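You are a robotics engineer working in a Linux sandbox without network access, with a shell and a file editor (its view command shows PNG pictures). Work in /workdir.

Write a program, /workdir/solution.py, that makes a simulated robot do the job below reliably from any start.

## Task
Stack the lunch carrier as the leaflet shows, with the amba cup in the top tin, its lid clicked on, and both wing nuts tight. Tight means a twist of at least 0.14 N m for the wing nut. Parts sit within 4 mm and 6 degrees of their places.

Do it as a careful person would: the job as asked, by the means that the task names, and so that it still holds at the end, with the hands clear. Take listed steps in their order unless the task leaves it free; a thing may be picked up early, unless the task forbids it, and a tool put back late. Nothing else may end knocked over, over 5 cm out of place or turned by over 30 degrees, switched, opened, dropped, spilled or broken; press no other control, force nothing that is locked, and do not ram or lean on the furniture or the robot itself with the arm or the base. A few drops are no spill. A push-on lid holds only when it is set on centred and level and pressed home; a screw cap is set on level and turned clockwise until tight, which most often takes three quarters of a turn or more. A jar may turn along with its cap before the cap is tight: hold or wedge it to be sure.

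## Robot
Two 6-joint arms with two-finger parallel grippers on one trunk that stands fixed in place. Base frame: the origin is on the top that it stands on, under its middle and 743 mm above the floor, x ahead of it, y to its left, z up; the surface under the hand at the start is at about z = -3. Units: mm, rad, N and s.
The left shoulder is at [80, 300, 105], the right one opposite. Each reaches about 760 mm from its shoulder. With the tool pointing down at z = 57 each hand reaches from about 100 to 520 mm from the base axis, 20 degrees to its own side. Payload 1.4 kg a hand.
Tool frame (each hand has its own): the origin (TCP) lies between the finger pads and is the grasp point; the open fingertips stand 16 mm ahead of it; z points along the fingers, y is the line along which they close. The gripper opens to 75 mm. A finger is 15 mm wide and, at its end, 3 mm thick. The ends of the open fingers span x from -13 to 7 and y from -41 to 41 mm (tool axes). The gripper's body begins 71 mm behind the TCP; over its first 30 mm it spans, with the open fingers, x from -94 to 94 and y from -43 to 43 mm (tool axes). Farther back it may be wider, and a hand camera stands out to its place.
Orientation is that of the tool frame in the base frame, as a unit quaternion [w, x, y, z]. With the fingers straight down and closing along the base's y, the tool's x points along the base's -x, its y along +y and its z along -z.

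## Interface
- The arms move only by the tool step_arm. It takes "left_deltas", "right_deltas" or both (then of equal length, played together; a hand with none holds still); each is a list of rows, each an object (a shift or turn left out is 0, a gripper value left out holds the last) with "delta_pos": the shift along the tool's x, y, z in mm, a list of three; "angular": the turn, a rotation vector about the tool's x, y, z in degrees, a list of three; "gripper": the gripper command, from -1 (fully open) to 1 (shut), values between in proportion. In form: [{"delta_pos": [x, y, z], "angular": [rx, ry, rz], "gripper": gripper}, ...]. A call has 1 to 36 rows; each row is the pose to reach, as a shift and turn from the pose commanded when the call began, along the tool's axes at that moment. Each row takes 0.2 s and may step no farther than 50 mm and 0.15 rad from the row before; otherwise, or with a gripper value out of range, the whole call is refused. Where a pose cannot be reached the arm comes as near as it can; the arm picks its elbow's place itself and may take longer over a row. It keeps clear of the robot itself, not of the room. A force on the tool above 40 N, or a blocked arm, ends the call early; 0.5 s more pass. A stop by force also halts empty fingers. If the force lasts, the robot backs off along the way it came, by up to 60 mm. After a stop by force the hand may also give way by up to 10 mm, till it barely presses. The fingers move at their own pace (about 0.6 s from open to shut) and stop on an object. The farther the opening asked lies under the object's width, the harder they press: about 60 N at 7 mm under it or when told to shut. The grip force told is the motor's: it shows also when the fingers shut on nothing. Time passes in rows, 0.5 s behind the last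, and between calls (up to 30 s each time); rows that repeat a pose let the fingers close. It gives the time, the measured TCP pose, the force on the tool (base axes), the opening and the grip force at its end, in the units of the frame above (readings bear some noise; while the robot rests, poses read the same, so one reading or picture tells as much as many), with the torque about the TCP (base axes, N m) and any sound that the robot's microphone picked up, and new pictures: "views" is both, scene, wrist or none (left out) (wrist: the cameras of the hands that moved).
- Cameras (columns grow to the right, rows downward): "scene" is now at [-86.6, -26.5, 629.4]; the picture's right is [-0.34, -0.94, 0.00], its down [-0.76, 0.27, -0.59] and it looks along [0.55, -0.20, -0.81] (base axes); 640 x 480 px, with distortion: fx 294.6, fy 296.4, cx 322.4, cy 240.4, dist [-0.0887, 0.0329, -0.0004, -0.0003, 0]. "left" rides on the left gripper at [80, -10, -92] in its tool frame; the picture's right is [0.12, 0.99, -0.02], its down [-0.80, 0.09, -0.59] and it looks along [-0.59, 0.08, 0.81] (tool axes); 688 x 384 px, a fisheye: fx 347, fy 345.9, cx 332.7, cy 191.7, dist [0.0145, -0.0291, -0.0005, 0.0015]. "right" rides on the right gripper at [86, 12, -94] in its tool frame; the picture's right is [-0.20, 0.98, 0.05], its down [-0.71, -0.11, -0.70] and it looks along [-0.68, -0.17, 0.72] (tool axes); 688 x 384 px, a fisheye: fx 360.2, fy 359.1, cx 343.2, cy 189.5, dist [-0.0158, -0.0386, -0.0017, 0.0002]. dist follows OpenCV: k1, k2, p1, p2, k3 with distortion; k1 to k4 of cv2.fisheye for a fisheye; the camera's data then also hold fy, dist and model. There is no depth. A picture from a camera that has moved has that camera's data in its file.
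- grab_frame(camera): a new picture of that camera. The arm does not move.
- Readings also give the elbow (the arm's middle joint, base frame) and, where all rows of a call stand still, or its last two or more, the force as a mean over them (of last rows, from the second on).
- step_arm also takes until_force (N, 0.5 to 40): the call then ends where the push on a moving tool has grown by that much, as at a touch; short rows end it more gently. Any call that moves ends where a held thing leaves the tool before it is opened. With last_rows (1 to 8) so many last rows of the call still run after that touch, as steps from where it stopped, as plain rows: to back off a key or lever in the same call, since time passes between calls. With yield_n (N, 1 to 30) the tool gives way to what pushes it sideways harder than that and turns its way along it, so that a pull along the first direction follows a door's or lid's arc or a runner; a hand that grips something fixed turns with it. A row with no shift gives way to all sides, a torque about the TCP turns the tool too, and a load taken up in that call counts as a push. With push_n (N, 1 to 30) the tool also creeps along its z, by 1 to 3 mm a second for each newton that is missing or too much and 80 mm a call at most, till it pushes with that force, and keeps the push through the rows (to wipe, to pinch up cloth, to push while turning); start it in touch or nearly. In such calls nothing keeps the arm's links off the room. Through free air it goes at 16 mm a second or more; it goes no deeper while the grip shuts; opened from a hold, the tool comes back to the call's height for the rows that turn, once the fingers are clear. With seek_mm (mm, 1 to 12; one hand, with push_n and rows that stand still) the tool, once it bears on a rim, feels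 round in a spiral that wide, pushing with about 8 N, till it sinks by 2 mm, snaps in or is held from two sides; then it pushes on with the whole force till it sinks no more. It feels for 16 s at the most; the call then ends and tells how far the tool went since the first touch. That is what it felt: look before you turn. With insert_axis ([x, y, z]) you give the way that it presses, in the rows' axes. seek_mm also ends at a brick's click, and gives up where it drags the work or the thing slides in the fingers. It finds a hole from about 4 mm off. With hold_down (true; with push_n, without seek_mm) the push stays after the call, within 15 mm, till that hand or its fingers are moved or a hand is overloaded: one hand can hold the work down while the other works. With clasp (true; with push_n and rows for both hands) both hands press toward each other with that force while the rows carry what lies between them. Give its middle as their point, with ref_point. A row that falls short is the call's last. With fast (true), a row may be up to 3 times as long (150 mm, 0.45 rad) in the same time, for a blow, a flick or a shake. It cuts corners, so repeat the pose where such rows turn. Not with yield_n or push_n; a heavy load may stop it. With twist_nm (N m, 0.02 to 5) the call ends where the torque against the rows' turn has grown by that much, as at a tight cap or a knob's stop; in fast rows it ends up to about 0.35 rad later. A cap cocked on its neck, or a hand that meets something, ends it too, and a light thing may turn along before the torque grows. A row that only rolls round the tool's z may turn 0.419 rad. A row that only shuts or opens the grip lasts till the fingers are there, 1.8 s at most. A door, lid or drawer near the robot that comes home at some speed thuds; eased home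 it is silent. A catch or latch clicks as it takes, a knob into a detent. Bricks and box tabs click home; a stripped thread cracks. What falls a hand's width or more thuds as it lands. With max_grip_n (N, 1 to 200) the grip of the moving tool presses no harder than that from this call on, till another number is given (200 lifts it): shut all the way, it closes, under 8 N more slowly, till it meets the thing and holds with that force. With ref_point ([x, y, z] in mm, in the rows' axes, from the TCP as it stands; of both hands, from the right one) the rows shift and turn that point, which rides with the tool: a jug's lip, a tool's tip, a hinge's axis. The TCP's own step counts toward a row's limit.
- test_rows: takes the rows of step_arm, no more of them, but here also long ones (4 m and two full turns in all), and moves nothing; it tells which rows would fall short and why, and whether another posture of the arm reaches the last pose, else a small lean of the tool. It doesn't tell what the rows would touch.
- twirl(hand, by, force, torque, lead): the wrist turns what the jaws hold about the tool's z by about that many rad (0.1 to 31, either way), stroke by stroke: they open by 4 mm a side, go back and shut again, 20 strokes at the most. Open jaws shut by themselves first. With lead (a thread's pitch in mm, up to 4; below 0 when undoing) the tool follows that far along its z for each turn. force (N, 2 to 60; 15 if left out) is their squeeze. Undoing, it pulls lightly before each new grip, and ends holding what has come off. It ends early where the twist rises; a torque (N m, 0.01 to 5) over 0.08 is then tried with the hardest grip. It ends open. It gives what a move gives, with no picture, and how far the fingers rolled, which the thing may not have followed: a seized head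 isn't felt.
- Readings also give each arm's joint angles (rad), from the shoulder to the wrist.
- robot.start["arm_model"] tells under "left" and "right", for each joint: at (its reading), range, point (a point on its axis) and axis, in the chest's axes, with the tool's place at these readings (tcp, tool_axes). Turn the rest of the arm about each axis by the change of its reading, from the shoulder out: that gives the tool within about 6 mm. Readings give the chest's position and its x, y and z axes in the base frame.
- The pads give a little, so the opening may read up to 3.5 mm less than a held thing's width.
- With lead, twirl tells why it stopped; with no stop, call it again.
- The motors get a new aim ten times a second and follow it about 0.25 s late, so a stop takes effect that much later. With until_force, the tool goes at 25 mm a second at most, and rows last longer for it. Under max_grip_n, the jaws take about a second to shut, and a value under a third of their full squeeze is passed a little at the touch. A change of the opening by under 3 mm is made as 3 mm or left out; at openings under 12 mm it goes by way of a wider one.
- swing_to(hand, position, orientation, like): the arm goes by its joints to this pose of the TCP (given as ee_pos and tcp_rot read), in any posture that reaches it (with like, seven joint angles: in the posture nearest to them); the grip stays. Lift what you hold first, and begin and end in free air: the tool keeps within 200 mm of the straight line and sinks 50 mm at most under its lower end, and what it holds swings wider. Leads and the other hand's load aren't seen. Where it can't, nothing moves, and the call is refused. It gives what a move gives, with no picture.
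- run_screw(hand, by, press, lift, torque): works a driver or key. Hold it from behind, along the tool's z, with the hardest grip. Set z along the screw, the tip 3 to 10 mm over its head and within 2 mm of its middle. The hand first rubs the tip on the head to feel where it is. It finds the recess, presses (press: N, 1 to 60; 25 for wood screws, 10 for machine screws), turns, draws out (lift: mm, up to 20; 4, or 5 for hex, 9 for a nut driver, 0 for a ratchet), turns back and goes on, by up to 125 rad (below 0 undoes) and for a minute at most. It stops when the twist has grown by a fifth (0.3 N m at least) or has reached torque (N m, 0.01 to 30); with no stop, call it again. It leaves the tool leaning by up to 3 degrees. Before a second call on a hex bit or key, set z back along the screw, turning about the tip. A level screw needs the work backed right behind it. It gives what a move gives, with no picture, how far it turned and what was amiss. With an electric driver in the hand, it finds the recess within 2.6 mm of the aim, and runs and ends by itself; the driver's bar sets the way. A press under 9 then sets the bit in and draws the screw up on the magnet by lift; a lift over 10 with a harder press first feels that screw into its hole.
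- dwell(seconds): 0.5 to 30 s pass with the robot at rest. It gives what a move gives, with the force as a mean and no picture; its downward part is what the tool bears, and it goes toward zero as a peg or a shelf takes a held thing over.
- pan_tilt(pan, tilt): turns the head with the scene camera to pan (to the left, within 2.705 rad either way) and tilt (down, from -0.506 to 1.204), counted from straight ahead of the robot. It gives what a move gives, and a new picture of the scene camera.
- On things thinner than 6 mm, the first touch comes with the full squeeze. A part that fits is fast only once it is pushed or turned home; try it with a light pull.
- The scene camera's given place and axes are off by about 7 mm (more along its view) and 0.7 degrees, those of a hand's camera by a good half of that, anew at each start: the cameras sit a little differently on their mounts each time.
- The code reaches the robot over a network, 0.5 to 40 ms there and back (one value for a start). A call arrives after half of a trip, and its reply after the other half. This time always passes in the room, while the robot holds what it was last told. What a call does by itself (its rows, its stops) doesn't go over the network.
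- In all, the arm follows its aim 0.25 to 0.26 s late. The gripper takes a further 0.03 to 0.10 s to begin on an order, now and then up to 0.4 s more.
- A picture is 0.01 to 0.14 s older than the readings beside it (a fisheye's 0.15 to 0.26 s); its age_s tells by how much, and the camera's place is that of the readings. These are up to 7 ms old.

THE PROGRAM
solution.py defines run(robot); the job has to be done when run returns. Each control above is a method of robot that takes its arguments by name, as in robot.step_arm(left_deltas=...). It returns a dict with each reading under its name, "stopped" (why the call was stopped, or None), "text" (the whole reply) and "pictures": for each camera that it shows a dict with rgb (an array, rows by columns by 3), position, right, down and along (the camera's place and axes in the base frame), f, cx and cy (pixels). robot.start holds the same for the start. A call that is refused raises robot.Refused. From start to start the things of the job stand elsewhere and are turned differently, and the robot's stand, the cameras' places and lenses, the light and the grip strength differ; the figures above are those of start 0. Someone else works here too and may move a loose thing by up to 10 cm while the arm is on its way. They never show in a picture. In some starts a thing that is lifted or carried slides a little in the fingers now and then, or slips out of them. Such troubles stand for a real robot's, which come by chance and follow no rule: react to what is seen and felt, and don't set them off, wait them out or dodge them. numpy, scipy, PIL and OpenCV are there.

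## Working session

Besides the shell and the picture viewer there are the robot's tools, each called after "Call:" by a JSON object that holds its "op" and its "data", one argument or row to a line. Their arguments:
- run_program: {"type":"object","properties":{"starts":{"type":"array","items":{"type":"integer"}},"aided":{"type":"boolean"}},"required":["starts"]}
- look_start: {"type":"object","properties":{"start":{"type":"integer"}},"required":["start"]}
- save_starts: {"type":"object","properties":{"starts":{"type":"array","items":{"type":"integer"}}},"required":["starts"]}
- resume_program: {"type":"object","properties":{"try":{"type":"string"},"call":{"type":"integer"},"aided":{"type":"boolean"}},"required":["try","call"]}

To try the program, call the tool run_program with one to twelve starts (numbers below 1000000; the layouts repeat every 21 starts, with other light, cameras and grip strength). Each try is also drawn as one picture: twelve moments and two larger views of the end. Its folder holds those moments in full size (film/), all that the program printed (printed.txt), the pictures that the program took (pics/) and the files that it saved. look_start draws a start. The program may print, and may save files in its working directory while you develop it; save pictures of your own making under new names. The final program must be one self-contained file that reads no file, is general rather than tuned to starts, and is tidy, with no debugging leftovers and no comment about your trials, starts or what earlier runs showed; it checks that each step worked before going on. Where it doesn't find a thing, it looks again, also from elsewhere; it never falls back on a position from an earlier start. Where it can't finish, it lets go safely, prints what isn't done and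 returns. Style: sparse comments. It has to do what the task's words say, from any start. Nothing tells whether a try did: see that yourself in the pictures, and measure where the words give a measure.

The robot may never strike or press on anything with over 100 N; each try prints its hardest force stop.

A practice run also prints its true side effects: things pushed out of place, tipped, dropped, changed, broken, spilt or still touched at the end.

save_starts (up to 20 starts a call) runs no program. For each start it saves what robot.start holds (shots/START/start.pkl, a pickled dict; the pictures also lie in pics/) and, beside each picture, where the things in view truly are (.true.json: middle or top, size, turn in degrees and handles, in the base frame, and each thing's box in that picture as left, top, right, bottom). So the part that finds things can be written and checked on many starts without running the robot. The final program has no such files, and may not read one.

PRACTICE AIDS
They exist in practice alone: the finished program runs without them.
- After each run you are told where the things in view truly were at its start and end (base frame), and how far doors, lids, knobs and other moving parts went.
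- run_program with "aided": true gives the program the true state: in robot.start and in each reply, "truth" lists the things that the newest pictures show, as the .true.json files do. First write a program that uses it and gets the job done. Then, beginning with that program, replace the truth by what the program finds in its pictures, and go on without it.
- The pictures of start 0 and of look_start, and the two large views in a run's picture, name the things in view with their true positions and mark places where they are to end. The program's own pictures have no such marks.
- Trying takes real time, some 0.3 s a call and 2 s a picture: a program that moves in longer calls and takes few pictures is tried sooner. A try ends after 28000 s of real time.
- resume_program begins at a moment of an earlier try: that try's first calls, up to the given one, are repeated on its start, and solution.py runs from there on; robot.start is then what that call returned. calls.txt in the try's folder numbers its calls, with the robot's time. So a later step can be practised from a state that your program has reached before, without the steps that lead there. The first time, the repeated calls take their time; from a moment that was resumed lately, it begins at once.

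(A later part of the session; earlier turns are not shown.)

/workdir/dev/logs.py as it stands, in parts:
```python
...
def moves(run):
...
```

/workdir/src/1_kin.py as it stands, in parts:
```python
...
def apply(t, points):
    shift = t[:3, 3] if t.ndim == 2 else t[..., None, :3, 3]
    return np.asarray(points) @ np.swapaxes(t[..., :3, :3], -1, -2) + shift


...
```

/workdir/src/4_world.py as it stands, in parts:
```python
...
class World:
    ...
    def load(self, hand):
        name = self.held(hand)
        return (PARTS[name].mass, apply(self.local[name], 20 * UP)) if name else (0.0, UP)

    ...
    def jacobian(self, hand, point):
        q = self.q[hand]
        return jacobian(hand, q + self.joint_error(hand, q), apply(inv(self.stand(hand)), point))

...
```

View /workdir/m1.png

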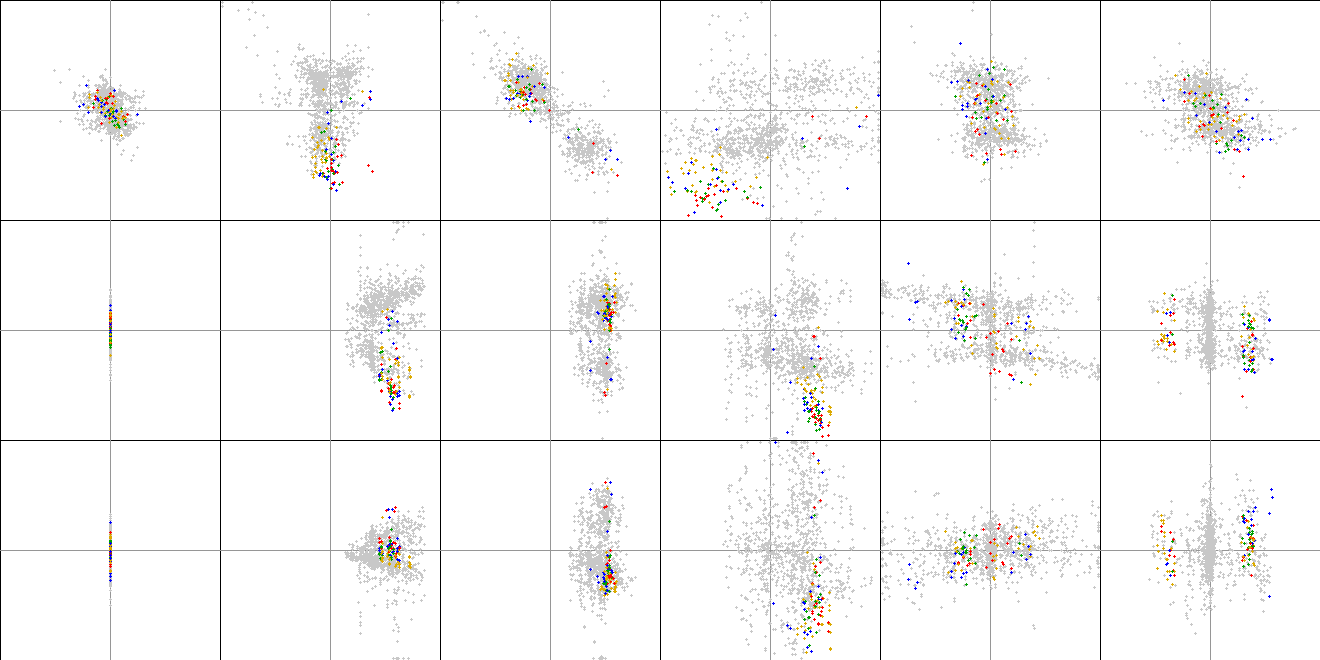

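```bash
cd /workdir/dev; python3 - <<'EOF'
import pickle,numpy as np
from scipy.optimize import least_squares
A=pickle.load(open('/tmp/data/mass2.pkl','rb'))
for names in((None,),('red','green','blue'),('cream',),('frame',),('lid',),('handle',),('nut','second nut','cap')):
    o=[]
    for j in range(6):
        B=np.array([(a[1][j],a[2][j],np.sign(a[4][j])) for a in A if a[0] in names and abs(a[4][j])>.003 and np.abs(a[4]).max()<.3]).reshape(-1,3)
        if len(B)<5: o.append('-');continue
        o.append('j%d g%.2f '%(j+1,np.median(np.abs(B[:,0])))+'/'.join('%.0f(%d)'%(1e3*np.median((B[:,1]*s)[B[:,2]*s==u]),(B[:,2]*s==u).sum()) if (B[:,2]*s==u).any() else '-' for s in [np.where(B[:,0]<-1e-6,-1,1)] for u in(-1,1)))
    print(names[0],' | '.join(o))
EOF
sed -n 60,180p ../src/1_kin.py
```

```text
None j1 g0.00 -7(148)/6(146) | j2 g3.31 -13(93)/17(251) | j3 g2.84 -17(107)/13(269) | j4 g0.58 -16(266)/13(177) | j5 g0.31 -13(163)/12(155) | j6 g0.01 -10(178)/10(182)
red j1 g0.00 -4(10)/5(9) | j2 g3.49 -30(26)/6(1) | j3 g3.39 -/8(34) | j4 g1.09 -42(33)/- | j5 g0.33 -13(16)/1(17) | j6 g0.28 -18(13)/2(15)
cream j1 g0.00 -4(7)/4(4) | j2 g3.78 -25(10)/9(1) | j3 g3.30 -30(1)/10(26) | j4 g1.05 -31(24)/1(1) | j5 g0.40 -14(7)/6(10) | j6 g0.31 -16(4)/6(15)
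frame - | - | - | - | - | -
lid j1 g0.00 -6(3)/5(2) | j2 g3.82 -25(7)/- | j3 g3.43 -/13(7) | j4 g1.03 -24(7)/- | j5 g0.16 -13(2)/13(5) | j6 g0.01 -11(2)/10(5)
handle j1 g0.00 -6(16)/6(6) | j2 g3.44 -17(23)/15(2) | j3 g3.33 -28(5)/10(31) | j4 g1.04 -24(33)/13(1) | j5 g0.42 -19(19)/11(13) | j6 g0.09 -10(15)/8(13)
nut j1 g0.00 -7(31)/1(56) | j2 g3.15 -11(43)/13(64) | j3 g3.86 -18(28)/15(73) | j4 g1.74 -15(95)/12(55) | j5 g0.26 -10(75)/10(51) | j6 g0.02 -11(74)/10(58)

def inv(t):
    r = np.swapaxes(t[..., :3, :3], -1, -2)
    return pose(-(r @ t[..., :3, 3:])[..., 0], r)


def apply(t, points):
    shift = t[:3, 3] if t.ndim == 2 else t[..., None, :3, 3]
    return np.asarray(points) @ np.swapaxes(t[..., :3, :3], -1, -2) + shift


def shifted(t, step):
    """The pose moved, and turned about its own origin, along the outer axes."""
    return pose(t[..., :3, 3] + step[..., :3], turn(step[..., 3:]) @ t[..., :3, :3])


def step_between(a, b):
    spin = turn_vector(b[..., :3, :3] @ np.swapaxes(a[..., :3, :3], -1, -2))
    return np.concatenate([b[..., :3, 3] - a[..., :3, 3], spin], -1)


def straight(a, b, mm, rad):
    step = step_between(a, b)
    count = int(max(norm(step[:3]) / mm, norm(step[3:]) / rad)) + 1
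    return shifted(a, np.outer(np.arange(1, count + 1) / count, step))


def aim(heading, lean, roll=0.0):
    """Tool axes with the fingers leaning from straight down toward the heading."""
    return rot(2, heading) @ rot(1, -np.asarray(lean)) @ DOWN @ rot(2, roll)


def arm_base(hand):
    return np.array([60.0, 300.0 * SIDE[hand], SHOULDER_Z])


def nearer_hand(point):
    return "left" if point[1] > 0 else "right"


def links(hand, q):
    """Poses of the upper arm, forearm, wrist, hand and tool."""
    r = rot(2, q[..., 0])
    p = arm_base(hand) + SHOULDER_OUT * r[..., 0]
    out = []
    for axis, k, reach in ((1, 1, UP * UPPER_ARM), (1, 2, FOREARM), (1, 3, -UP * WRIST_DROP), (0, 4, UP * 0)):
        r = r @ rot(axis, q[..., k])
        out.append(pose(p, r))
        p = p + r @ reach
    r = r @ rot(2, q[..., 5]) @ DOWN
    return out + [pose(p - r @ WRIST_IN_TOOL, r)]


def fk(hand, q):
    return links(hand, q)[-1]


def ik(hand, tool):
    """Joint angles for tool poses; NaN where they are out of reach."""
    r = tool[..., :3, :3]
    w = tool[..., :3, 3] + r @ WRIST_IN_TOOL - arm_base(hand)
    yaw = bearing(w)
    m = rot(2, -yaw) @ r @ DOWN
    pitch = wrap(np.arctan2(m[..., 0, 2], m[..., 2, 2]) + 0.8) - 0.8
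    x = norm(w[..., :2]) - SHOULDER_OUT + WRIST_DROP * np.sin(pitch)
    z = w[..., 2] + WRIST_DROP * np.cos(pitch)
    fore = norm(FOREARM)
    with np.errstate(invalid="ignore"):
        bend = np.arccos((x ** 2 + z ** 2 - UPPER_ARM ** 2 - fore ** 2) / (2 * UPPER_ARM * fore))
    shoulder = np.arctan2(x, z) - np.arctan2(fore * np.sin(bend), UPPER_ARM + fore * np.cos(bend))
    elbow = bend - np.arctan2(FOREARM[0], FOREARM[2])
    return np.stack([yaw, shoulder, elbow, pitch - shoulder - elbow,
                     -np.arcsin(np.clip(m[..., 1, 2], -1, 1)), bearing(m[..., 1, 1::-1])], -1)


def joint_room(q):
    """Distance to the nearest joint stop, singular posture or fold of the wrist, in rad."""
    room = np.minimum(q - JOINT_LOW, JOINT_HIGH - q).min(-1)
    fore = q[..., 1] + q[..., 2]
    out = (SHOULDER_OUT + UPPER_ARM * np.sin(q[..., 1]) + FOREARM[0] * np.cos(fore) + FOREARM[2] * np.sin(fore)
           - WRIST_DROP * np.sin(fore + q[..., 3]))
    sideways = np.abs(q[..., 4])
    limits = [room, (q[..., 2] + 1.1) / 2, (out - 90) / 200, 1.4 - sideways, np.maximum(-0.24 - q[..., 3], 1.05 - sideways)]
    return np.nan_to_num(np.min(limits, 0), nan=-1.0)


def joint_lines(hand, frames):
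    """Directions of the six joint axes and a point on each."""
    pitch, wrist = frames[0][..., :3, 1], frames[3]
    axes = [np.broadcast_to(UP, pitch.shape), pitch, pitch, pitch, wrist[..., :3, 0], wrist[..., :3, 2]]
    points = [np.broadcast_to(arm_base(hand), pitch.shape)] + [frames[i][..., :3, 3] for i in (0, 1, 2, 3, 3)]
    return np.stack(axes, -2), np.stack(points, -2)


def jacobian(hand, q, point):
    axes, points = joint_lines(hand, links(hand, q))
    return np.hstack([np.cross(axes, point - points), axes]).T


def gravity(hand, q, load):
    """Joint torques from the arm's own weight, and from a load (mass, place in the tool), in N m."""
    frames = links(hand, q)
    axes, points = joint_lines(hand, frames)

    def torque(link, mass, place):
        centre = frames[link][..., :3, :3] @ np.asarray(place, float) + frames[link][..., :3, 3]
        about = (np.cross(centre[..., None, :] - points, -9.81e-3 * mass * UP) * axes).sum(-1)
        return about * (np.arange(6) <= link + 1)

    return sum(torque(i, *link) for i, link in enumerate(LINK_MASSES)), torque(4, *load)


def read_joints(hand, reply):
    a, s = reply[hand + "_joint angles"], SIDE[hand]
    q = np.array([-s * a[0], a[1], a[3] - np.pi / 2, a[4] - np.pi / 2, s * (a[5] - np.pi / 2), s * a[6]])
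    tip = fk(hand, q)[:3, 3]
    jac = jacobian(hand, q, tip)[:3]
    return q + jac.T @ np.linalg.solve(jac @ jac.T + 1e4 * np.eye(3), reply[hand + "_ee_pos"] - tip)
```

```bash
cd /workdir/dev; python3 - <<'EOF'
from logs import *
for run in('036.190','036.198','036.200','036.204'):
    M=[m for m in moves(run) if m['r'][m['hand']+'_contact_force'][2]>11 and 12<m['r'][m['hand']+'_finger_gap']<16]
    for m in M[-2:]:
        h=m['hand'];F=np.array(m['r'][h+'_contact_force']);t=jacobian(h,m['q'],apply(fk(h,m['q']),16*UP))[:3].T@F/1e3
        print(run,F,'y',((m['qc']-m['q'])*1e3).round(),'tau',m['tau'],'tipF',t)
EOF
grep -ac "push " ../runs/03[46]*/trace.txt | cut -d: -f2 | tr '\n' ' '
```

```text
036.190 [-0.6  0.3 16.2] y [-0. 77. 64. 30. 12.  1.] tau [ 0.25 -6.21 -4.66 -0.66  0.07 -0.06] tipF [ 0.27 -6.37 -4.81 -0.82  0.03 -0.04]
036.190 [-0.9 -0.8 22.3] y [ -1. 109.  83.  39.  15.   4.] tau [ 0.03 -8.68 -6.29 -0.73 -0.08 -0.05] tipF [ 0.08 -8.78 -6.39 -0.83 -0.08 -0.01]
036.198 [-1.4 -1.4 16.5] y [-2. 94. 64. 47.  7. -0.] tau [ 0.12 -7.7  -5.01 -0.87  0.02  0.01] tipF [ 0.1  -7.76 -5.08 -0.93  0.   -0.  ]
036.198 [-4.6 -5.3 21.2] y [  2. 128.  89.  62.   8.  -0.] tau [  0.07 -10.24  -5.77  -0.15  -0.    -0.03] tipF [  0.1  -10.16  -5.7   -0.08  -0.01   0.  ]
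036.200 [ 0.8  0.9 18. ] y [ 1. 76. 60. 30. 13.  1.] tau [ 0.01 -6.47 -5.37 -0.98 -0.11 -0.05] tipF [ 0.05 -6.66 -5.56 -1.17 -0.09 -0.05]
036.200 [-0.9 -0.9 22.8] y [ -1. 105.  81.  37.  19.   3.] tau [-0.06 -8.43 -6.32 -0.61 -0.17 -0.01] tipF [-0.02 -8.55 -6.44 -0.73 -0.15  0.  ]
036.204 [-0.5  0.  15.6] y [-0. 79. 61. 29. 13.  1.] tau [ 0.14 -6.06 -4.42 -0.58 -0.05 -0.01] tipF [ 0.15 -6.14 -4.5  -0.67 -0.03 -0.02]
036.204 [-1.1 -2.  21.4] y [ -1. 112.  78.  41.  19.   1.] tau [-0.22 -8.42 -5.74 -0.37 -0.2   0.06] tipF [-0.24 -8.49 -5.82 -0.44 -0.23  0.05]
3 3 0 3 3 3 3 0 0 3 3 0 3 3 0 3 3 3 3 3 3 3 
```

```bash
cd /workdir/dev; cat ed.py; cat fakes.sh; cat fake.py | cut -c1-220
```

```text
import glob
def F(k): return glob.glob('/workdir/src/%s_*.py'%k)[0] if isinstance(k,int) else '/workdir/dev/'+k
def sub(k,a,b,n=1):
    s=open(F(k)).read();assert a in s,(k,a);assert n!=1 or s.count(a)==1,('many',a);open(F(k),'w').write(s.replace(a,b))
def between(k,a,b,new):
    s=open(F(k)).read();i=s.index(a);j=s.index(b,i+1) if b else len(s);open(F(k),'w').write(s[:i]+new+s[j:])
#!/bin/bash
cd /workdir/dev; echo "${@:-$(seq 0 20)}" | tr ' ' '\n' | timeout 570 xargs -P2 -n1 python3 fake.py 2>&1 | sort -n | cut -c1-200
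"""Planner check with a perfect fake robot: fake.py starts..."""
from h import *
import json,glob,h
def truth(s):
    T={}
    for f in glob.glob('/workdir/shots/%d/pics/*.true.json'%s):
        for t in json.load(open(f))['things']:
            if t['name'] in NAMES: T[NAMES[t['name']],tuple(t['centre'])]=t
    return list(T.values())
ALL=dict.fromkeys(PARTS,3.)
def send(self,hand,postures,gap=None,**k):
    w=self.world;S.tap.n+=1
    if np.isnan(postures).any(): raise Trouble('out of reach')
    if gap is not None:
        f=sys._getframe()
        while gap==0 and f.f_code.co_name not in('pick','stroke','steady','drag'): f=f.f_back
        w.gap[hand]=gap or (GRIPS[f.f_locals['name']].width*w.scale if f.f_code.co_name=='pick' else 20*(f.f_code.co_name!='drag'))
    return {}
def follow(self,hand,postures,rest=2,learn=False,**k):
    w=self.world;send(self,hand,postures,**k);before=w.pose(hand);w.q[hand]=postures[-1];n=w.held(hand)
    if sys._getframe(1).f_code.co_name=='wind':
        a=-step_between(before,w.pose(hand))[5];S.turned[n]+=a;w.local[n]=w.local[n]@raised(-a*.155);return {hand+'_moment':(0,0,.09+.5*max(S.turned[n]-S.seat,0))}
    return {}
Rig.reaches=lambda *a:True;Rig.send=send;Rig.follow=follow;Rig.anchor=lambda s,hd:s.adrift.discard(hd)
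def look(s,*a):
    S.tap.n+=len(a);return ALL
FB=Space.find_board;Rig.look=look;Rig.gaze=lambda s,*a:look(s,1);Rig.push=lambda s,*a:setattr(s,'sounds','snap');Space.find_board=lambda s:0;Handler.search=lambda s,n:0
_rel=Handler.release
def release(s,name,hand,parent):
    _rel(s,name,hand,parent)
    if parent!='table': s.world.local[name][2,3]=s.seat(name)[2,3]
Handler.release=release
_route=Space.route
def route(s,*a,**k):
    try: return _route(s,*a,**k)
    except NoWay:
        d=s.world.detect;s.world.detect=None;pickle.dump((s,a,k),open('/tmp/data/noway_%s_%d.pkl'%(S.out.name.split('start')[1].split('/')[0],S.tap.n),'wb'));s.world.detect=d;raise
Space.route=route
def setup(s):
    class R: start=pickle.load(open('/workdir/shots/%d/start.pkl'%(s%21),'rb'))
    S.tap=types.SimpleNamespace(n=0,t=0,truth=truth(s%21),dump=lambda *a:None);os.makedirs('/tmp/data/fake/999_start%d'%s,exist_ok=True);S.out=open('/tmp/data/fake/999_start%d/trace.txt'%s,'w');S.turned=dict.fromkeys(NUT
    job=Job(R);w=job.world;oracle(w,S.tap.truth);oracle(w,S.tap.truth);job.space.rng=np.random.default_rng(s)
    for t in S.tap.truth:
        if 'leaflet' in t['name']:
            Rm=rot(2,np.radians(t['yaw']));c=np.array(t['centre']);Rm=Rm if Rm[:,1]@c>0 else Rm@rot(2,np.pi)
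            B=pose((*(c-Rm[:,1]*t['size'][1]/2)[:2],w.table),Rm);w.board_points=apply(B,np.outer(np.linspace(-.48,.48,50)*t['size'][0],(1,0,0)));FB(job.space)
    return job
if __name__=='__main__':
  for s in map(int,sys.argv[1:]):
    job=setup(s);t0=time.process_time();o=[]
    try:
        job.survey()
        for text,name,action in job.steps():
            n=S.tap.n;S.trouble=0;job.persist(name,action);o.append('%s%d%s'%(name[:2],S.tap.n-n,'!'*S.trouble))
        job.recover()
    except Trouble as e: o.append('FAIL %s'%e)
    except Exception: o.append('FAIL '+' '.join([l for l in traceback.format_exc().split('\n') if l and not l.startswith('    ')][-2:]))
    T=open(S.out.name).read();F=job.world.pose('frame')
    print(s,' '.join(x for x in o if '!' in x or 'FAIL' in x),S.tap.n,'picks',T.count('.pick ')-10,F[:2,3].round(),int(np.degrees(bearing(F[:3,0]))%180),'cpu%d'%(time.process_time()-t0),set(l.split('TROUBLE ')[1] for l i
```

```bash
cd /workdir; tail -2 train_e.log; tail -2 /tmp/data/label36.log; ps aux | grep -E 'train.py|label.py|janitor' | grep -v grep | head; wc -l src/*; ls /tmp/data; du -sh /workdir
```

```text
0.50 step 28782 heat 0.569 curve 0.311 pt 2.00 cv 0.86
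0.51 step 30027 heat 0.557 curve 0.310 pt 1.99 cv 0.86
036.209 459 kept 271 bad 8
036.203 460 kept 290 bad 7
agent    18117  0.0  0.0   5408  3164 ?        S    20:28   0:00 /bin/bash ./janitor.sh
   12 src/0_head.py
  178 src/1_kin.py
  120 src/2_vision.py
   69 src/3_parts.py
  345 src/4_world.py
  225 src/5_plan.py
  183 src/6_rig.py
   52 src/7_grips.py
  354 src/8_handling.py
  447 src/9_job.py
 1985 total
LIMIT
QUICK
backup
ckpt
det
ent_031_032_034.pkl
fake
geo.pkl
geocheck_031.71.pkl
held
label30.log
label31.log
label32.log
label33.log
label34.log
label36.log
labelh.log
logs
mass2.pkl
mem.log
noway_0_89.pkl
noway_14_65.pkl
noway_17_498.pkl
noway_17_87.pkl
noway_3_128.pkl
noway_5_130.pkl
noway_8_133.pkl
noway_8_193.pkl
paint.pkl
phases.pkl
probe.pkl
probe_035_start0.pkl
probe_035_start1.pkl
probe_035_start2.pkl
probe_035_start3.pkl
real
src_ctx5
syn
vp2.npy
620M	/workdir
```

```bash
cd /workdir; cat src/0_head.py src/3_parts.py src/4_world.py
```

```text
"""Stacks the lunch carrier with two soft arms, guided by the head and hand cameras."""
import base64
import lzma
from collections import namedtuple
from contextlib import contextmanager, suppress
from functools import partial

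import numpy as np
from scipy.ndimage import maximum_filter
from scipy.spatial import cKDTree
from scipy.spatial.transform import Rotation

# The parts, in mm at scale 1, with the origin in the middle of the underside

NUTS = ("nut", "second nut")
SMALL = NUTS + ("cap",)
ROD_X, ROD_TOP, PLATE_TOP = 67.0, 220.7, 6.0
TIN_RADIUS, TIN_HEIGHT, TIN_PITCH, EAR_Z, EAR_HALF = 54.7, 45.6, 42.0, 32.7, 3.2
GRIP_Z, WING_Z = 43.0, 15.0


def ring(radius, z, count=72):
    return rot(2, np.linspace(0, 2 * np.pi, count))[..., 0] * radius + UP * z


def pair(label, x, y, z):
    return [(label, (x, y, z)), (label, (-x, -y, z))]


def solid(radius, low, high, x=0.0, y=0.0, half=(0.0, 0.0), hollow=False):
    """An upright prism over a rectangle with rounded corners, or only its wall."""
    return x, y, (low + high) / 2, *half, (high - low) / 2, radius, hollow


class Part:
    def __init__(self, marks, lines, solids, mass=0.0, rest=np.eye(4)):
        self.marks, self.lines, self.solids, self.mass, self.rest = marks, lines, np.array(solids, float), mass, rest
        shell = []
        for x, y, z, a, b, c, radius, _ in self.solids:
            outline = ring(1.0, 0, 25 if radius > 50 else 13 if max(a, b, radius) > 15 else 5)[1:]
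            outline = outline * radius + np.sign(outline.round(3)) * (a, b, 0) + (x, y, z)
            shell += [outline + UP * dz for dz in np.linspace(-c, c, int(c / 15) + 2)]
        self.shell = np.unique(np.concatenate(shell).round(2), axis=0)

    def distance(self, points):
        s = self.solids
        off = np.abs(points[..., None, :] - s[:, :3]) - s[:, 3:6]
        across = np.hypot(np.maximum(off[..., 0], 0), np.maximum(off[..., 1], 0)) - s[:, 6]
        across = np.where(s[:, 7] > 0, np.abs(across) - 1.5, across)
        outside = np.hypot(np.maximum(across, 0), np.maximum(off[..., 2], 0))
        return (outside + np.minimum(np.maximum(across, off[..., 2]), 0)).min(-1)


def tin(colour, food_top, extra=()):
    ears = [solid(11.5, EAR_Z - EAR_HALF, EAR_Z + EAR_HALF, x) for x in (ROD_X, -ROD_X)]
    return Part([(colour, (0, 0, TIN_HEIGHT)), *pair("ear", ROD_X, 0, EAR_Z), *extra],
                [("rim", ring(TIN_RADIUS, TIN_HEIGHT))],
                [solid(TIN_RADIUS, 0, 46, hollow=True), solid(TIN_RADIUS, 0, food_top), *ears], 0.4)


NUT = Part([("nut", (0, 0, 8)), ("hub", (0, 0, 0)), *pair("wing", 12, 0, WING_Z)], [],
           [solid(6.5, 0, 10), solid(1.7, 5, 18.4, half=(14, 0))], rest=pose((0, 8, 6.5), rot(0, np.pi / 2)))
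PARTS = {
    "frame": Part([("frame", (0, 0, PLATE_TOP)), *pair("tip", ROD_X, 0, ROD_TOP), *pair("foot", ROD_X, 0, PLATE_TOP)],
                  [("plate", ring(59.7, PLATE_TOP - 0.3)),
                   *[("rod", np.linspace((x, 0, 9), (x, 0, ROD_TOP - 2), 50)) for x in (ROD_X, -ROD_X)]],
                  [solid(60, 0, PLATE_TOP), solid(11, 0, PLATE_TOP, half=(ROD_X, 0)),
                   solid(2.8, 0, ROD_TOP, ROD_X), solid(2.8, 0, ROD_TOP, -ROD_X)], 0.4),
    "red": tin("red", 29), "green": tin("green", 29), "blue": tin("blue", 29),
    "cream": tin("cream", 14, [("well", (0, 0, 14))]),
    "cup": Part([("cup", (0, 0, 27))], [("cuprim", ring(20.2, 27, 48))], [solid(21, 0, 27)], 0.04),
    "cap": Part([("cap", (0, 0, 9.4))], [("capedge", ring(24.3, 9.2, 48))], [solid(24.5, 0, 9.4)]),
    "lid": Part([("knob", (0, 0, 30))], [("plate", ring(56, 4.6))],
                [solid(56, 0, 7), solid(36, 0, 13), solid(13, 0, 30)], 0.12),
    "handle": Part([("grip", (0, 0, GRIP_Z)), *pair("eye", ROD_X, 0, 3.2), *pair("gripend", 0, 32, GRIP_Z)], [],
                   [solid(11, 0, 6, half=(ROD_X, 0)), solid(7, 0, 6, half=(0, 41)), solid(3, 0, 46, y=42),
                    solid(3, 0, 46, y=-42), solid(8, 35, 51, half=(0, 26))], 0.1),
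    NUTS[0]: NUT, NUTS[1]: NUT,
    "block": Part(pair("block", 44, 0, 16), [], [solid(4, 0, 22, half=(52, 18)), solid(4, 0, 45, half=(52, 9))]),
}

# What is where: one Kalman filter over the arms' errors, the cameras' mounts and the parts

def spread(mm, rad):
    return np.r_[np.broadcast_to(mm, 3), np.broadcast_to(rad, 3)]


def on_table(mm, rad):
    return spread((mm, mm, 0.2), (0.003, 0.003, rad))


class World:
    ARM_PRIOR = {
        "offset": ((0, 8, 4, 0, 0, 0), (7, 14, 13, 45, 40, 40)),
        "flex": ((0, 0.6, 0.3, 6, 17, 10), (0.1, 0.8, 1.5, 5, 7, 10)),
        "play": ((2.3, 0.8, 0.6, 1.3, 1.5, 1.7), (1, 0.8, 0.8, 1, 1, 1.2)),
        "drift": (0, (2, 2, 2, 4, 4, 4)),
    }
    PLAY = 0.004

    def __init__(self, start):
        self.detect = Detector()
        self.lens = {name: Lens(picture) for name, picture in start["pictures"].items()}
        self.q = {hand: read_joints(hand, start) for hand in SIDE}
        self.gap = {hand: start[hand + "_finger_gap"] for hand in SIDE}
        self.slack = {hand: np.zeros(6) for hand in SIDE}
        self.mount = {hand: inv(fk(hand, self.q[hand])) @ camera_pose(start["pictures"][hand]) for hand in SIDE}
        self.head = camera_pose(start["pictures"]["scene"])
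        self.parent, self.local, self.board_points = {}, {}, np.zeros((0, 3))
        blocks = {"scale": (0.97, [0.035]), "table": (-4, [5]),
                  "head": (0, spread(6, 0.012)), "shake": (0, spread(1, 0.003))}
        for hand in SIDE:
            blocks[hand, "mount"] = 0, spread((3, 3, 6), 0.007)
            blocks[hand, "base"] = 0, spread(20, (0.012, 0.025, 0.002))
            for name, (mean, sigma) in self.ARM_PRIOR.items():
                blocks[hand, name] = np.multiply(mean, 1e-3), np.multiply(sigma, 1e-3)
        blocks.update({name: (0, np.ones(6)) for name in PARTS})
        ends = np.cumsum([len(sigma) for _, sigma in blocks.values()])
        self.slot = {name: slice(end - len(block[1]), end) for (name, block), end in zip(blocks.items(), ends)}
        self.x = np.concatenate([np.broadcast_to(mean, len(sigma)) for mean, sigma in blocks.values()])
        self.cov = np.diag(np.concatenate([sigma for _, sigma in blocks.values()]) ** 2)
        for hand in SIDE:
            self.trust_reading(hand)

    def trust_reading(self, hand):
        """Low in front of its shoulder a hand is within millimetres of its reading, whatever the joints' errors."""
        spots = np.array([(300, 300, 30), (500, 300, 30), (400, 100, 30), (400, 500, 30)]) * (1, SIDE[hand], 1)
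        tries = np.vstack([self.x, self.x + 1e-5 * np.eye(len(self.x))])
        miss = (self.tool(hand, ik(hand, pose(spots, DOWN)), tries[:, None])[..., :3, 3] - spots).reshape(len(tries), -1)
        jac = (miss[1:] - miss[0]).T / 1e-5
        gain = self.cov @ jac.T @ np.linalg.inv(jac @ self.cov @ jac.T + np.diag(np.square([2.5] * 6 + [15, 30, 3] * 2)))
        self.x, self.cov = self.x - gain @ miss[0], self.cov - gain @ jac @ self.cov

    @property
    def scale(self):
        return self.x[self.slot["scale"]][0]

    @property
    def table(self):
        return self.x[self.slot["table"]][0]

    def held(self, hand):
        return next((name for name, parent in self.parent.items() if parent == hand), None)

    def load(self, hand):
        name = self.held(hand)
        return (PARTS[name].mass, apply(self.local[name], 20 * UP)) if name else (0.0, UP)

    def joint_error(self, hand, q, x=None):
        x = self.x if x is None else x
        offset, flex, play, drift = (x[..., self.slot[hand, name]] for name in self.ARM_PRIOR)
        return offset + flex * sum(gravity(hand, q, self.load(hand))) + play * self.slack[hand] + drift

    def stand(self, hand, x=None):
        """How the whole arm lies off its supposed place."""
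        x = self.x if x is None else x
        return shifted(pose(arm_base(hand)), x[..., self.slot[hand, "base"]]) @ pose(-arm_base(hand))

    def tool(self, hand, q, x=None):
        return self.stand(hand, x) @ fk(hand, q + self.joint_error(hand, q, x))

    def joints(self, hand, tool):
        """The readings at which the tool truly stands at these poses."""
        q = ik(hand, inv(self.stand(hand)) @ tool)
        return q - self.joint_error(hand, q)

    def jacobian(self, hand, point):
        q = self.q[hand]
        return jacobian(hand, q + self.joint_error(hand, q), apply(inv(self.stand(hand)), point))

    def pose(self, name, x=None):
        x = self.x if x is None else x
        if name == "table":
            return raised(x[..., self.slot[name]][..., 0])
        if name in SIDE:
            return self.tool(name, self.q[name], x)
        return self.pose(self.parent[name], x) @ shifted(self.local[name], x[..., self.slot[name]])

    def relative(self, name, to):
        return inv(self.pose(to)) @ self.pose(name)

    def camera(self, name, x=None):
        x = self.x if x is None else x
        if name == "scene":
            return self.head @ shifted(pose(), x[..., self.slot["head"]] + x[..., self.slot["shake"]])
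        return self.pose(name, x) @ self.mount[name] @ shifted(pose(), x[..., self.slot[name, "mount"]])

    def fade(self, block, keep, sigma):
        slot = self.slot[block]
        self.x[slot] *= keep
        self.cov[slot] *= np.reshape(keep, (-1, 1))
        self.cov[:, slot] *= keep
        self.cov[slot, slot] += np.diag(np.square(sigma))

    def put(self, name, parent, local, sigma):
        self.parent[name], self.local[name] = parent, local
        self.fade(name, 0.0, sigma)

    def attach(self, name, parent, sigma):
        self.put(name, parent, self.relative(name, parent), sigma)

    def thread(self, name):
        """Take the nut to sit square on its rod, at about the height and turn believed."""
        nut = self.relative(name, "frame")
        place = pose((np.sign(nut[0, 3]) * ROD_X * self.scale, 0, nut[2, 3]), rot(2, bearing(nut[:3, 0])))
        self.put(name, "frame", place, spread((0.2, 0.2, 1), (0.01, 0.01, 0.3)))

    def on_cap(self, point):
        return self.parent.get("cap") == "table" and norm(point[:2] - self.pose("cap")[:2, 3]) < 29

    def lay(self, name, place, yaw, mm, rad):
        """Take the part to rest on the table, or a nut on the cap."""
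        height = 9 * self.scale if name in NUTS and self.on_cap(place) else 0
        local = pose((*place[:2], height), rot(2, yaw)) @ PARTS[name].rest
        sigma = on_table(mm, rad) + (spread((0, 0, 3), (0.1, 0.1, 0)) if name in NUTS + ("block",) else 0)
        self.put(name, "table", local, sigma)
        if not height and any(self.gap_between(name, other) < 2 for other in self.parent
                              if other != name and self.parent[other] == "table"):
            self.doubt(name, spread((0, 0, 12), (0.25, 0.25, 0)))

    def gap_between(self, name, other):
        return PARTS[other].distance(apply(self.relative(name, other), PARTS[name].shell * self.scale) / self.scale).min()

    def settle(self, name, mm, rad):
        flat = self.pose(name) @ inv(PARTS[name].rest)
        self.lay(name, flat[:3, 3], bearing(flat[:3, 0]), mm, rad)

    @contextmanager
    def supposing(self):
        saved = self.x.copy(), self.cov.copy(), dict(self.parent), dict(self.local)
        yield
        self.x, self.cov, self.parent, self.local = saved

    def doubt(self, name, sigma):
        self.fade(name, 1.0, sigma)

    def doubt_height(self, name, mm):
        step = np.r_[self.pose(self.parent[name])[2, :3] * mm, 0, 0, 0]
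        self.cov[self.slot[name], self.slot[name]] += np.outer(step, step)

    def forget(self, name):
        self.parent.pop(name, None)

    def read(self, reply):
        for hand in SIDE:
            q = read_joints(hand, reply)
            step, self.q[hand], self.gap[hand] = q - self.q[hand], q, reply[hand + "_finger_gap"]
            self.slack[hand] = np.clip(self.slack[hand] - step / self.PLAY, -1, 1)
            keep = np.exp(-np.abs(step) / 0.6 - min(norm(step) * 5, 0.06))
            self.fade((hand, "drift"), keep, np.multiply(self.ARM_PRIOR["drift"][1], 1e-3) * np.sqrt(1 - keep ** 2))

    def model(self):
        """Owner, class, place and outline number of everything that a picture may show."""
        rows = []
        for hand in SIDE:
            rows += [(hand, "finger", (1, s * (self.gap[hand] / 2 + 1.3), 15.5), -1) for s in (1, -1)]
        for name in self.parent:
            rows += [(name, label, point, -1) for label, point in PARTS[name].marks]
            for label, line in PARTS[name].lines:
                rows += [(name, label, point, len(rows)) for point in line]
        owner, label, place, outline = zip(*rows)
        return np.array(owner), np.array([CLASSES.index(c) for c in label]), np.array(place), np.array(outline)

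    def project(self, camera, owner, place, x):
        """Pixels, their derivatives by the state, pixels per mm, and which lie ahead of the camera."""
        tries = np.vstack([x, x + 1e-5 * np.eye(len(x))])
        view, points = inv(self.camera(camera, tries)), np.zeros((len(tries), len(place), 3))
        for name in set(owner.tolist()):
            size = 1.0 if name in SIDE else tries[:, self.slot["scale"], None]
            points[:, owner == name] = apply(view @ self.pose(name, tries), place[owner == name] * size)
        lens, at = self.lens[camera], points[0]
        pixel = lens.pixel(at)
        slope = np.stack([lens.pixel(at + d) - pixel for d in 1e-3 * np.eye(3)], -1) / 1e-3
        jac = slope @ (points[1:] - at).transpose(1, 2, 0) / 1e-5
        return pixel, jac, lens.focal[0] / norm(at), lens.shows(at, -60)

    def drop_ray(self, camera, pixel, height):
        eye = self.camera(camera)
        ray = self.lens[camera].ray(pixel) @ eye[:3, :3].T
        return eye[:3, 3] + ray * (self.table + height * self.scale - eye[2, 3]) / np.minimum(ray[..., 2:], -1e-3)

    def match_points(self, camera, found):
        """Pair key points with detections, the surest first; also the state that they suggest."""
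        owner, label, place, outline = self.model()
        marks = np.nonzero(outline < 0)[0]
        pixel, jac, zoom, ahead = self.project(camera, owner[marks], place[marks], self.x)
        i, j = np.nonzero((label[marks, None] == found[:, 0]) & ahead[:, None])
        shift, cov, pairs = np.zeros(len(self.x)), self.cov, []
        while len(i):
            miss = found[j, 1:3] - pixel[i] - jac[i] @ shift
            noise = 2 * point_noise(found[j], zoom[i])[:, None, None] ** 2 * np.eye(2)
            scatter = ((jac.reshape(-1, len(shift)) @ cov).reshape(jac.shape) @ jac.swapaxes(1, 2))[i] + noise
            far = (miss * np.linalg.solve(scatter, miss[..., None])[..., 0]).sum(-1)
            like = found[j, 3] ** 2 * (1 + far / 8) ** -5 / np.sqrt(np.linalg.det(scatter))
            share = like / (np.bincount(i, like)[i] + np.bincount(j, like)[j] - like + 2e-5)
            best = np.argmax(np.where(far < 20, share, 0))
            if far[best] >= 20 or share[best] < 0.55:
                break
            gain = cov @ jac[i[best]].T @ np.linalg.inv(scatter[best])
            shift, cov = shift + gain @ miss[best], cov - gain @ jac[i[best]] @ cov
            pairs.append((marks[i[best]], j[best]))
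            rest = (i != i[best]) & (j != j[best])
            i, j = i[rest], j[rest]
        return np.array(pairs, int).reshape(-1, 2), self.x + shift, cov

    def reconsider(self, camera, found):
        """Allow that an arm, a held part or the frame has jumped, if that explains the picture clearly better."""
        def explained():
            return found[self.match_points(camera, found)[0][:, 1], 3].sum()

        suspects = [(name, spread(8, 0.25)) for name, parent in self.parent.items() if parent in SIDE]
        suspects += [((camera, "drift"), np.full(6, 0.02))] * (camera in SIDE)
        suspects += [("frame", on_table(40, 0.3))] * ("frame" in self.parent.values())
        best = explained() + 1.5, None
        for suspect in suspects:
            if best[0] < found[found[:, 0] < len(POINT_CLASSES), 3].sum():
                with self.supposing():
                    self.doubt(*suspect)
                    best = max(best, (explained(), suspect), key=lambda pair: pair[0])
        if best[1]:
            self.doubt(*best[1])

    def fit_loose(self, name, camera, found, score, spot):
        """How well the key points and the outline fit the part with its first mark at the spot, and its place and turn."""
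        part, lens, view = PARTS[name], self.lens[camera], inv(self.camera(camera))
        zoom = lens.focal[0] / norm(apply(view, spot))
        labels = np.array([CLASSES.index(label) for label, _ in part.marks])
        shape = apply(part.rest, [point for _, point in part.marks]) * self.scale
        yaws = np.arange(0, 2 * np.pi, 0.07)
        places = pose(spot) @ spun(yaws) @ pose(-shape[0])
        miss = norm(lens.pixel(apply(view @ places, shape))[:, :, None] - found[:, 1:3])
        slop = 1.5 + (2 + 0.06 * norm(shape - shape[0])[:, None]) * zoom
        fit = (np.exp(-(miss / slop) ** 2 / 2) * score * (labels[:, None] == found[:, 0])).max(-1).sum(-1)
        best, outline = fit.argmax(), 0.0
        for label, line in part.lines[:1]:
            edge = found[found[:, 0] == CLASSES.index(label), 1:3]
            miss = norm(lens.pixel(apply(view @ places[best], line * self.scale))[:, None] - edge)
            outline = min(2 * (miss < 2.5 + 3 * zoom).any(-1).mean(), 1)
        return fit[best], outline, places[best, :3, 3], yaws[best]

    def plausible(self, name, spot, eye):
        """Whether the part could lie at this spot and be seen there."""
        way = (eye - spot) / norm(eye - spot)
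        if name in NUTS and "block" in self.parent:
            if PARTS["block"].distance(apply(inv(self.pose("block")), np.linspace(spot, spot + 80 * way, 20))).min() < -3:
                return False
        strayed = name in self.parent and norm(spot - self.pose(name)[:3, 3]) > 150
        return on_the_bench(spot) and way[2] > 0.3 and not strayed

    def discover(self, camera, found):
        """Put loose parts where the picture shows them, if that explains it clearly better."""
        pairs = self.match_points(camera, found)[0]
        taken = np.full(len(found), "", object)
        taken[pairs[:, 1]] = self.model()[0][pairs[:, 0]]
        for name in sorted(PARTS, key=self.parent.__contains__):
            if self.parent.get(name, "table") != "table" or name in self.parent.values():
                continue
            (label, mark), known = PARTS[name].marks[0], name in self.parent
            score = found[:, 3] * ((taken == "") | (taken == name))
            best = score[taken == name].sum() + 0.45, None
            for row in np.nonzero((found[:, 0] == CLASSES.index(label)) & (score > 0))[0]:
                spot = self.drop_ray(camera, found[row, 1:3], apply(PARTS[name].rest, mark)[2])
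                if self.plausible(name, spot, self.camera(camera)[:3, 3]):
                    fit, outline, place, yaw = self.fit_loose(name, camera, found, score, spot)
                    merit = fit + outline * (not known)
                    if merit > best[0] and fit + outline > 1.2 * (known or score[row] < 0.45):
                        best = merit, (row, place, yaw, fit - score[row] > 0.25)
            if best[1]:
                row, place, yaw, turned = best[1]
                self.lay(name, place, yaw, 15, 0.2 if turned else 0.9)
                taken[row] = name

    def see(self, camera, picture):
        """Fit the state to a picture. Gives how much of each part was recognised."""
        found = self.detect(picture["rgb"], camera in SIDE)
        if camera == "scene":
            self.head = camera_pose(picture)
            self.fade("shake", 0.0, spread(1, 0.003))
        self.reconsider(camera, found)
        self.discover(camera, found)
        pairs, x, cov = self.match_points(camera, found)
        owner, label, place, outline = self.model()
        i, j = pairs.T
        edge = found[(found[:, 0] >= len(POINT_CLASSES)) & (found[:, 0] != CLASSES.index("board"))]
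        edge = edge[::len(edge) // 500 + 1]
        for _ in range(5):
            pixel, jac, zoom, ahead = self.project(camera, owner, place, x)
            sigma = point_noise(found[j], zoom[i])
            miss = found[j, 1:3] - pixel[i]
            trust = 1 / (1 + (norm(miss) / sigma) ** 2 / 6)
            k, e, normal = match_outlines(edge, pixel, label, outline, ahead)
            gap = ((edge[e, 1:3] - pixel[k]) * normal).sum(-1)
            across = (normal[:, None] @ jac[k])[:, 0]
            blur = point_noise(edge[e], zoom[k]) ** 2
            close = np.exp(-gap ** 2 / (12 * blur + 12 * ((across @ cov) * across).sum(-1)))
            count = np.bincount(outline[k], close, len(owner))[outline[k]]
            rows = np.vstack([jac[i].reshape(-1, len(x)), across])
            weight = np.r_[np.repeat(trust / sigma ** 2, 2), close / blur * count / (30 + count ** 2 / 12)]
            cov = np.linalg.solve(np.eye(len(x)) + self.cov @ (rows.T * weight) @ rows, self.cov)
            x = self.x + cov @ (rows.T * weight) @ (np.r_[miss.ravel(), gap] + rows @ (x - self.x))
        self.x, self.cov = x, (cov + cov.T) / 2
        if camera == "scene":
            foot = self.drop_ray(camera, found[found[:, 0] == CLASSES.index("board"), 1:3], 0)
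            self.board_points = np.vstack([self.board_points, foot[on_the_bench(foot)]])
        return {name: (trust * found[j, 3])[owner[i] == name].sum() + min(close[owner[k] == name].sum() / 25, 2)
                for name in PARTS}


def on_the_bench(point):
    return (np.abs(point[..., 0] - 350) < 480) & (np.abs(point[..., 1]) < 860)


def point_noise(found, zoom):
    return np.sqrt(0.1 + found[:, 4] ** 2 + (0.3 * zoom) ** 2)


def match_outlines(edge, pixel, label, outline, ahead):
    """The nearest outline piece of its class for each edge point: piece, point and the piece's normal."""
    pieces = np.nonzero((outline[:-1] >= 0) & (outline[:-1] == outline[1:]) & ahead[:-1] & ahead[1:])[0]
    middle = (pixel[pieces] + pixel[pieces + 1]) / 2
    far, nearest = cKDTree(np.c_[label[pieces] * 1e3, middle]).query(edge[:, :3] * (1e3, 1, 1))
    points = np.nonzero(far < 40)[0]
    pieces = pieces[nearest[points]]
    along = pixel[pieces + 1] - pixel[pieces]
    return pieces, points, along[:, ::-1] * (1, -1) / (norm(along)[:, None] + 1e-9)
```

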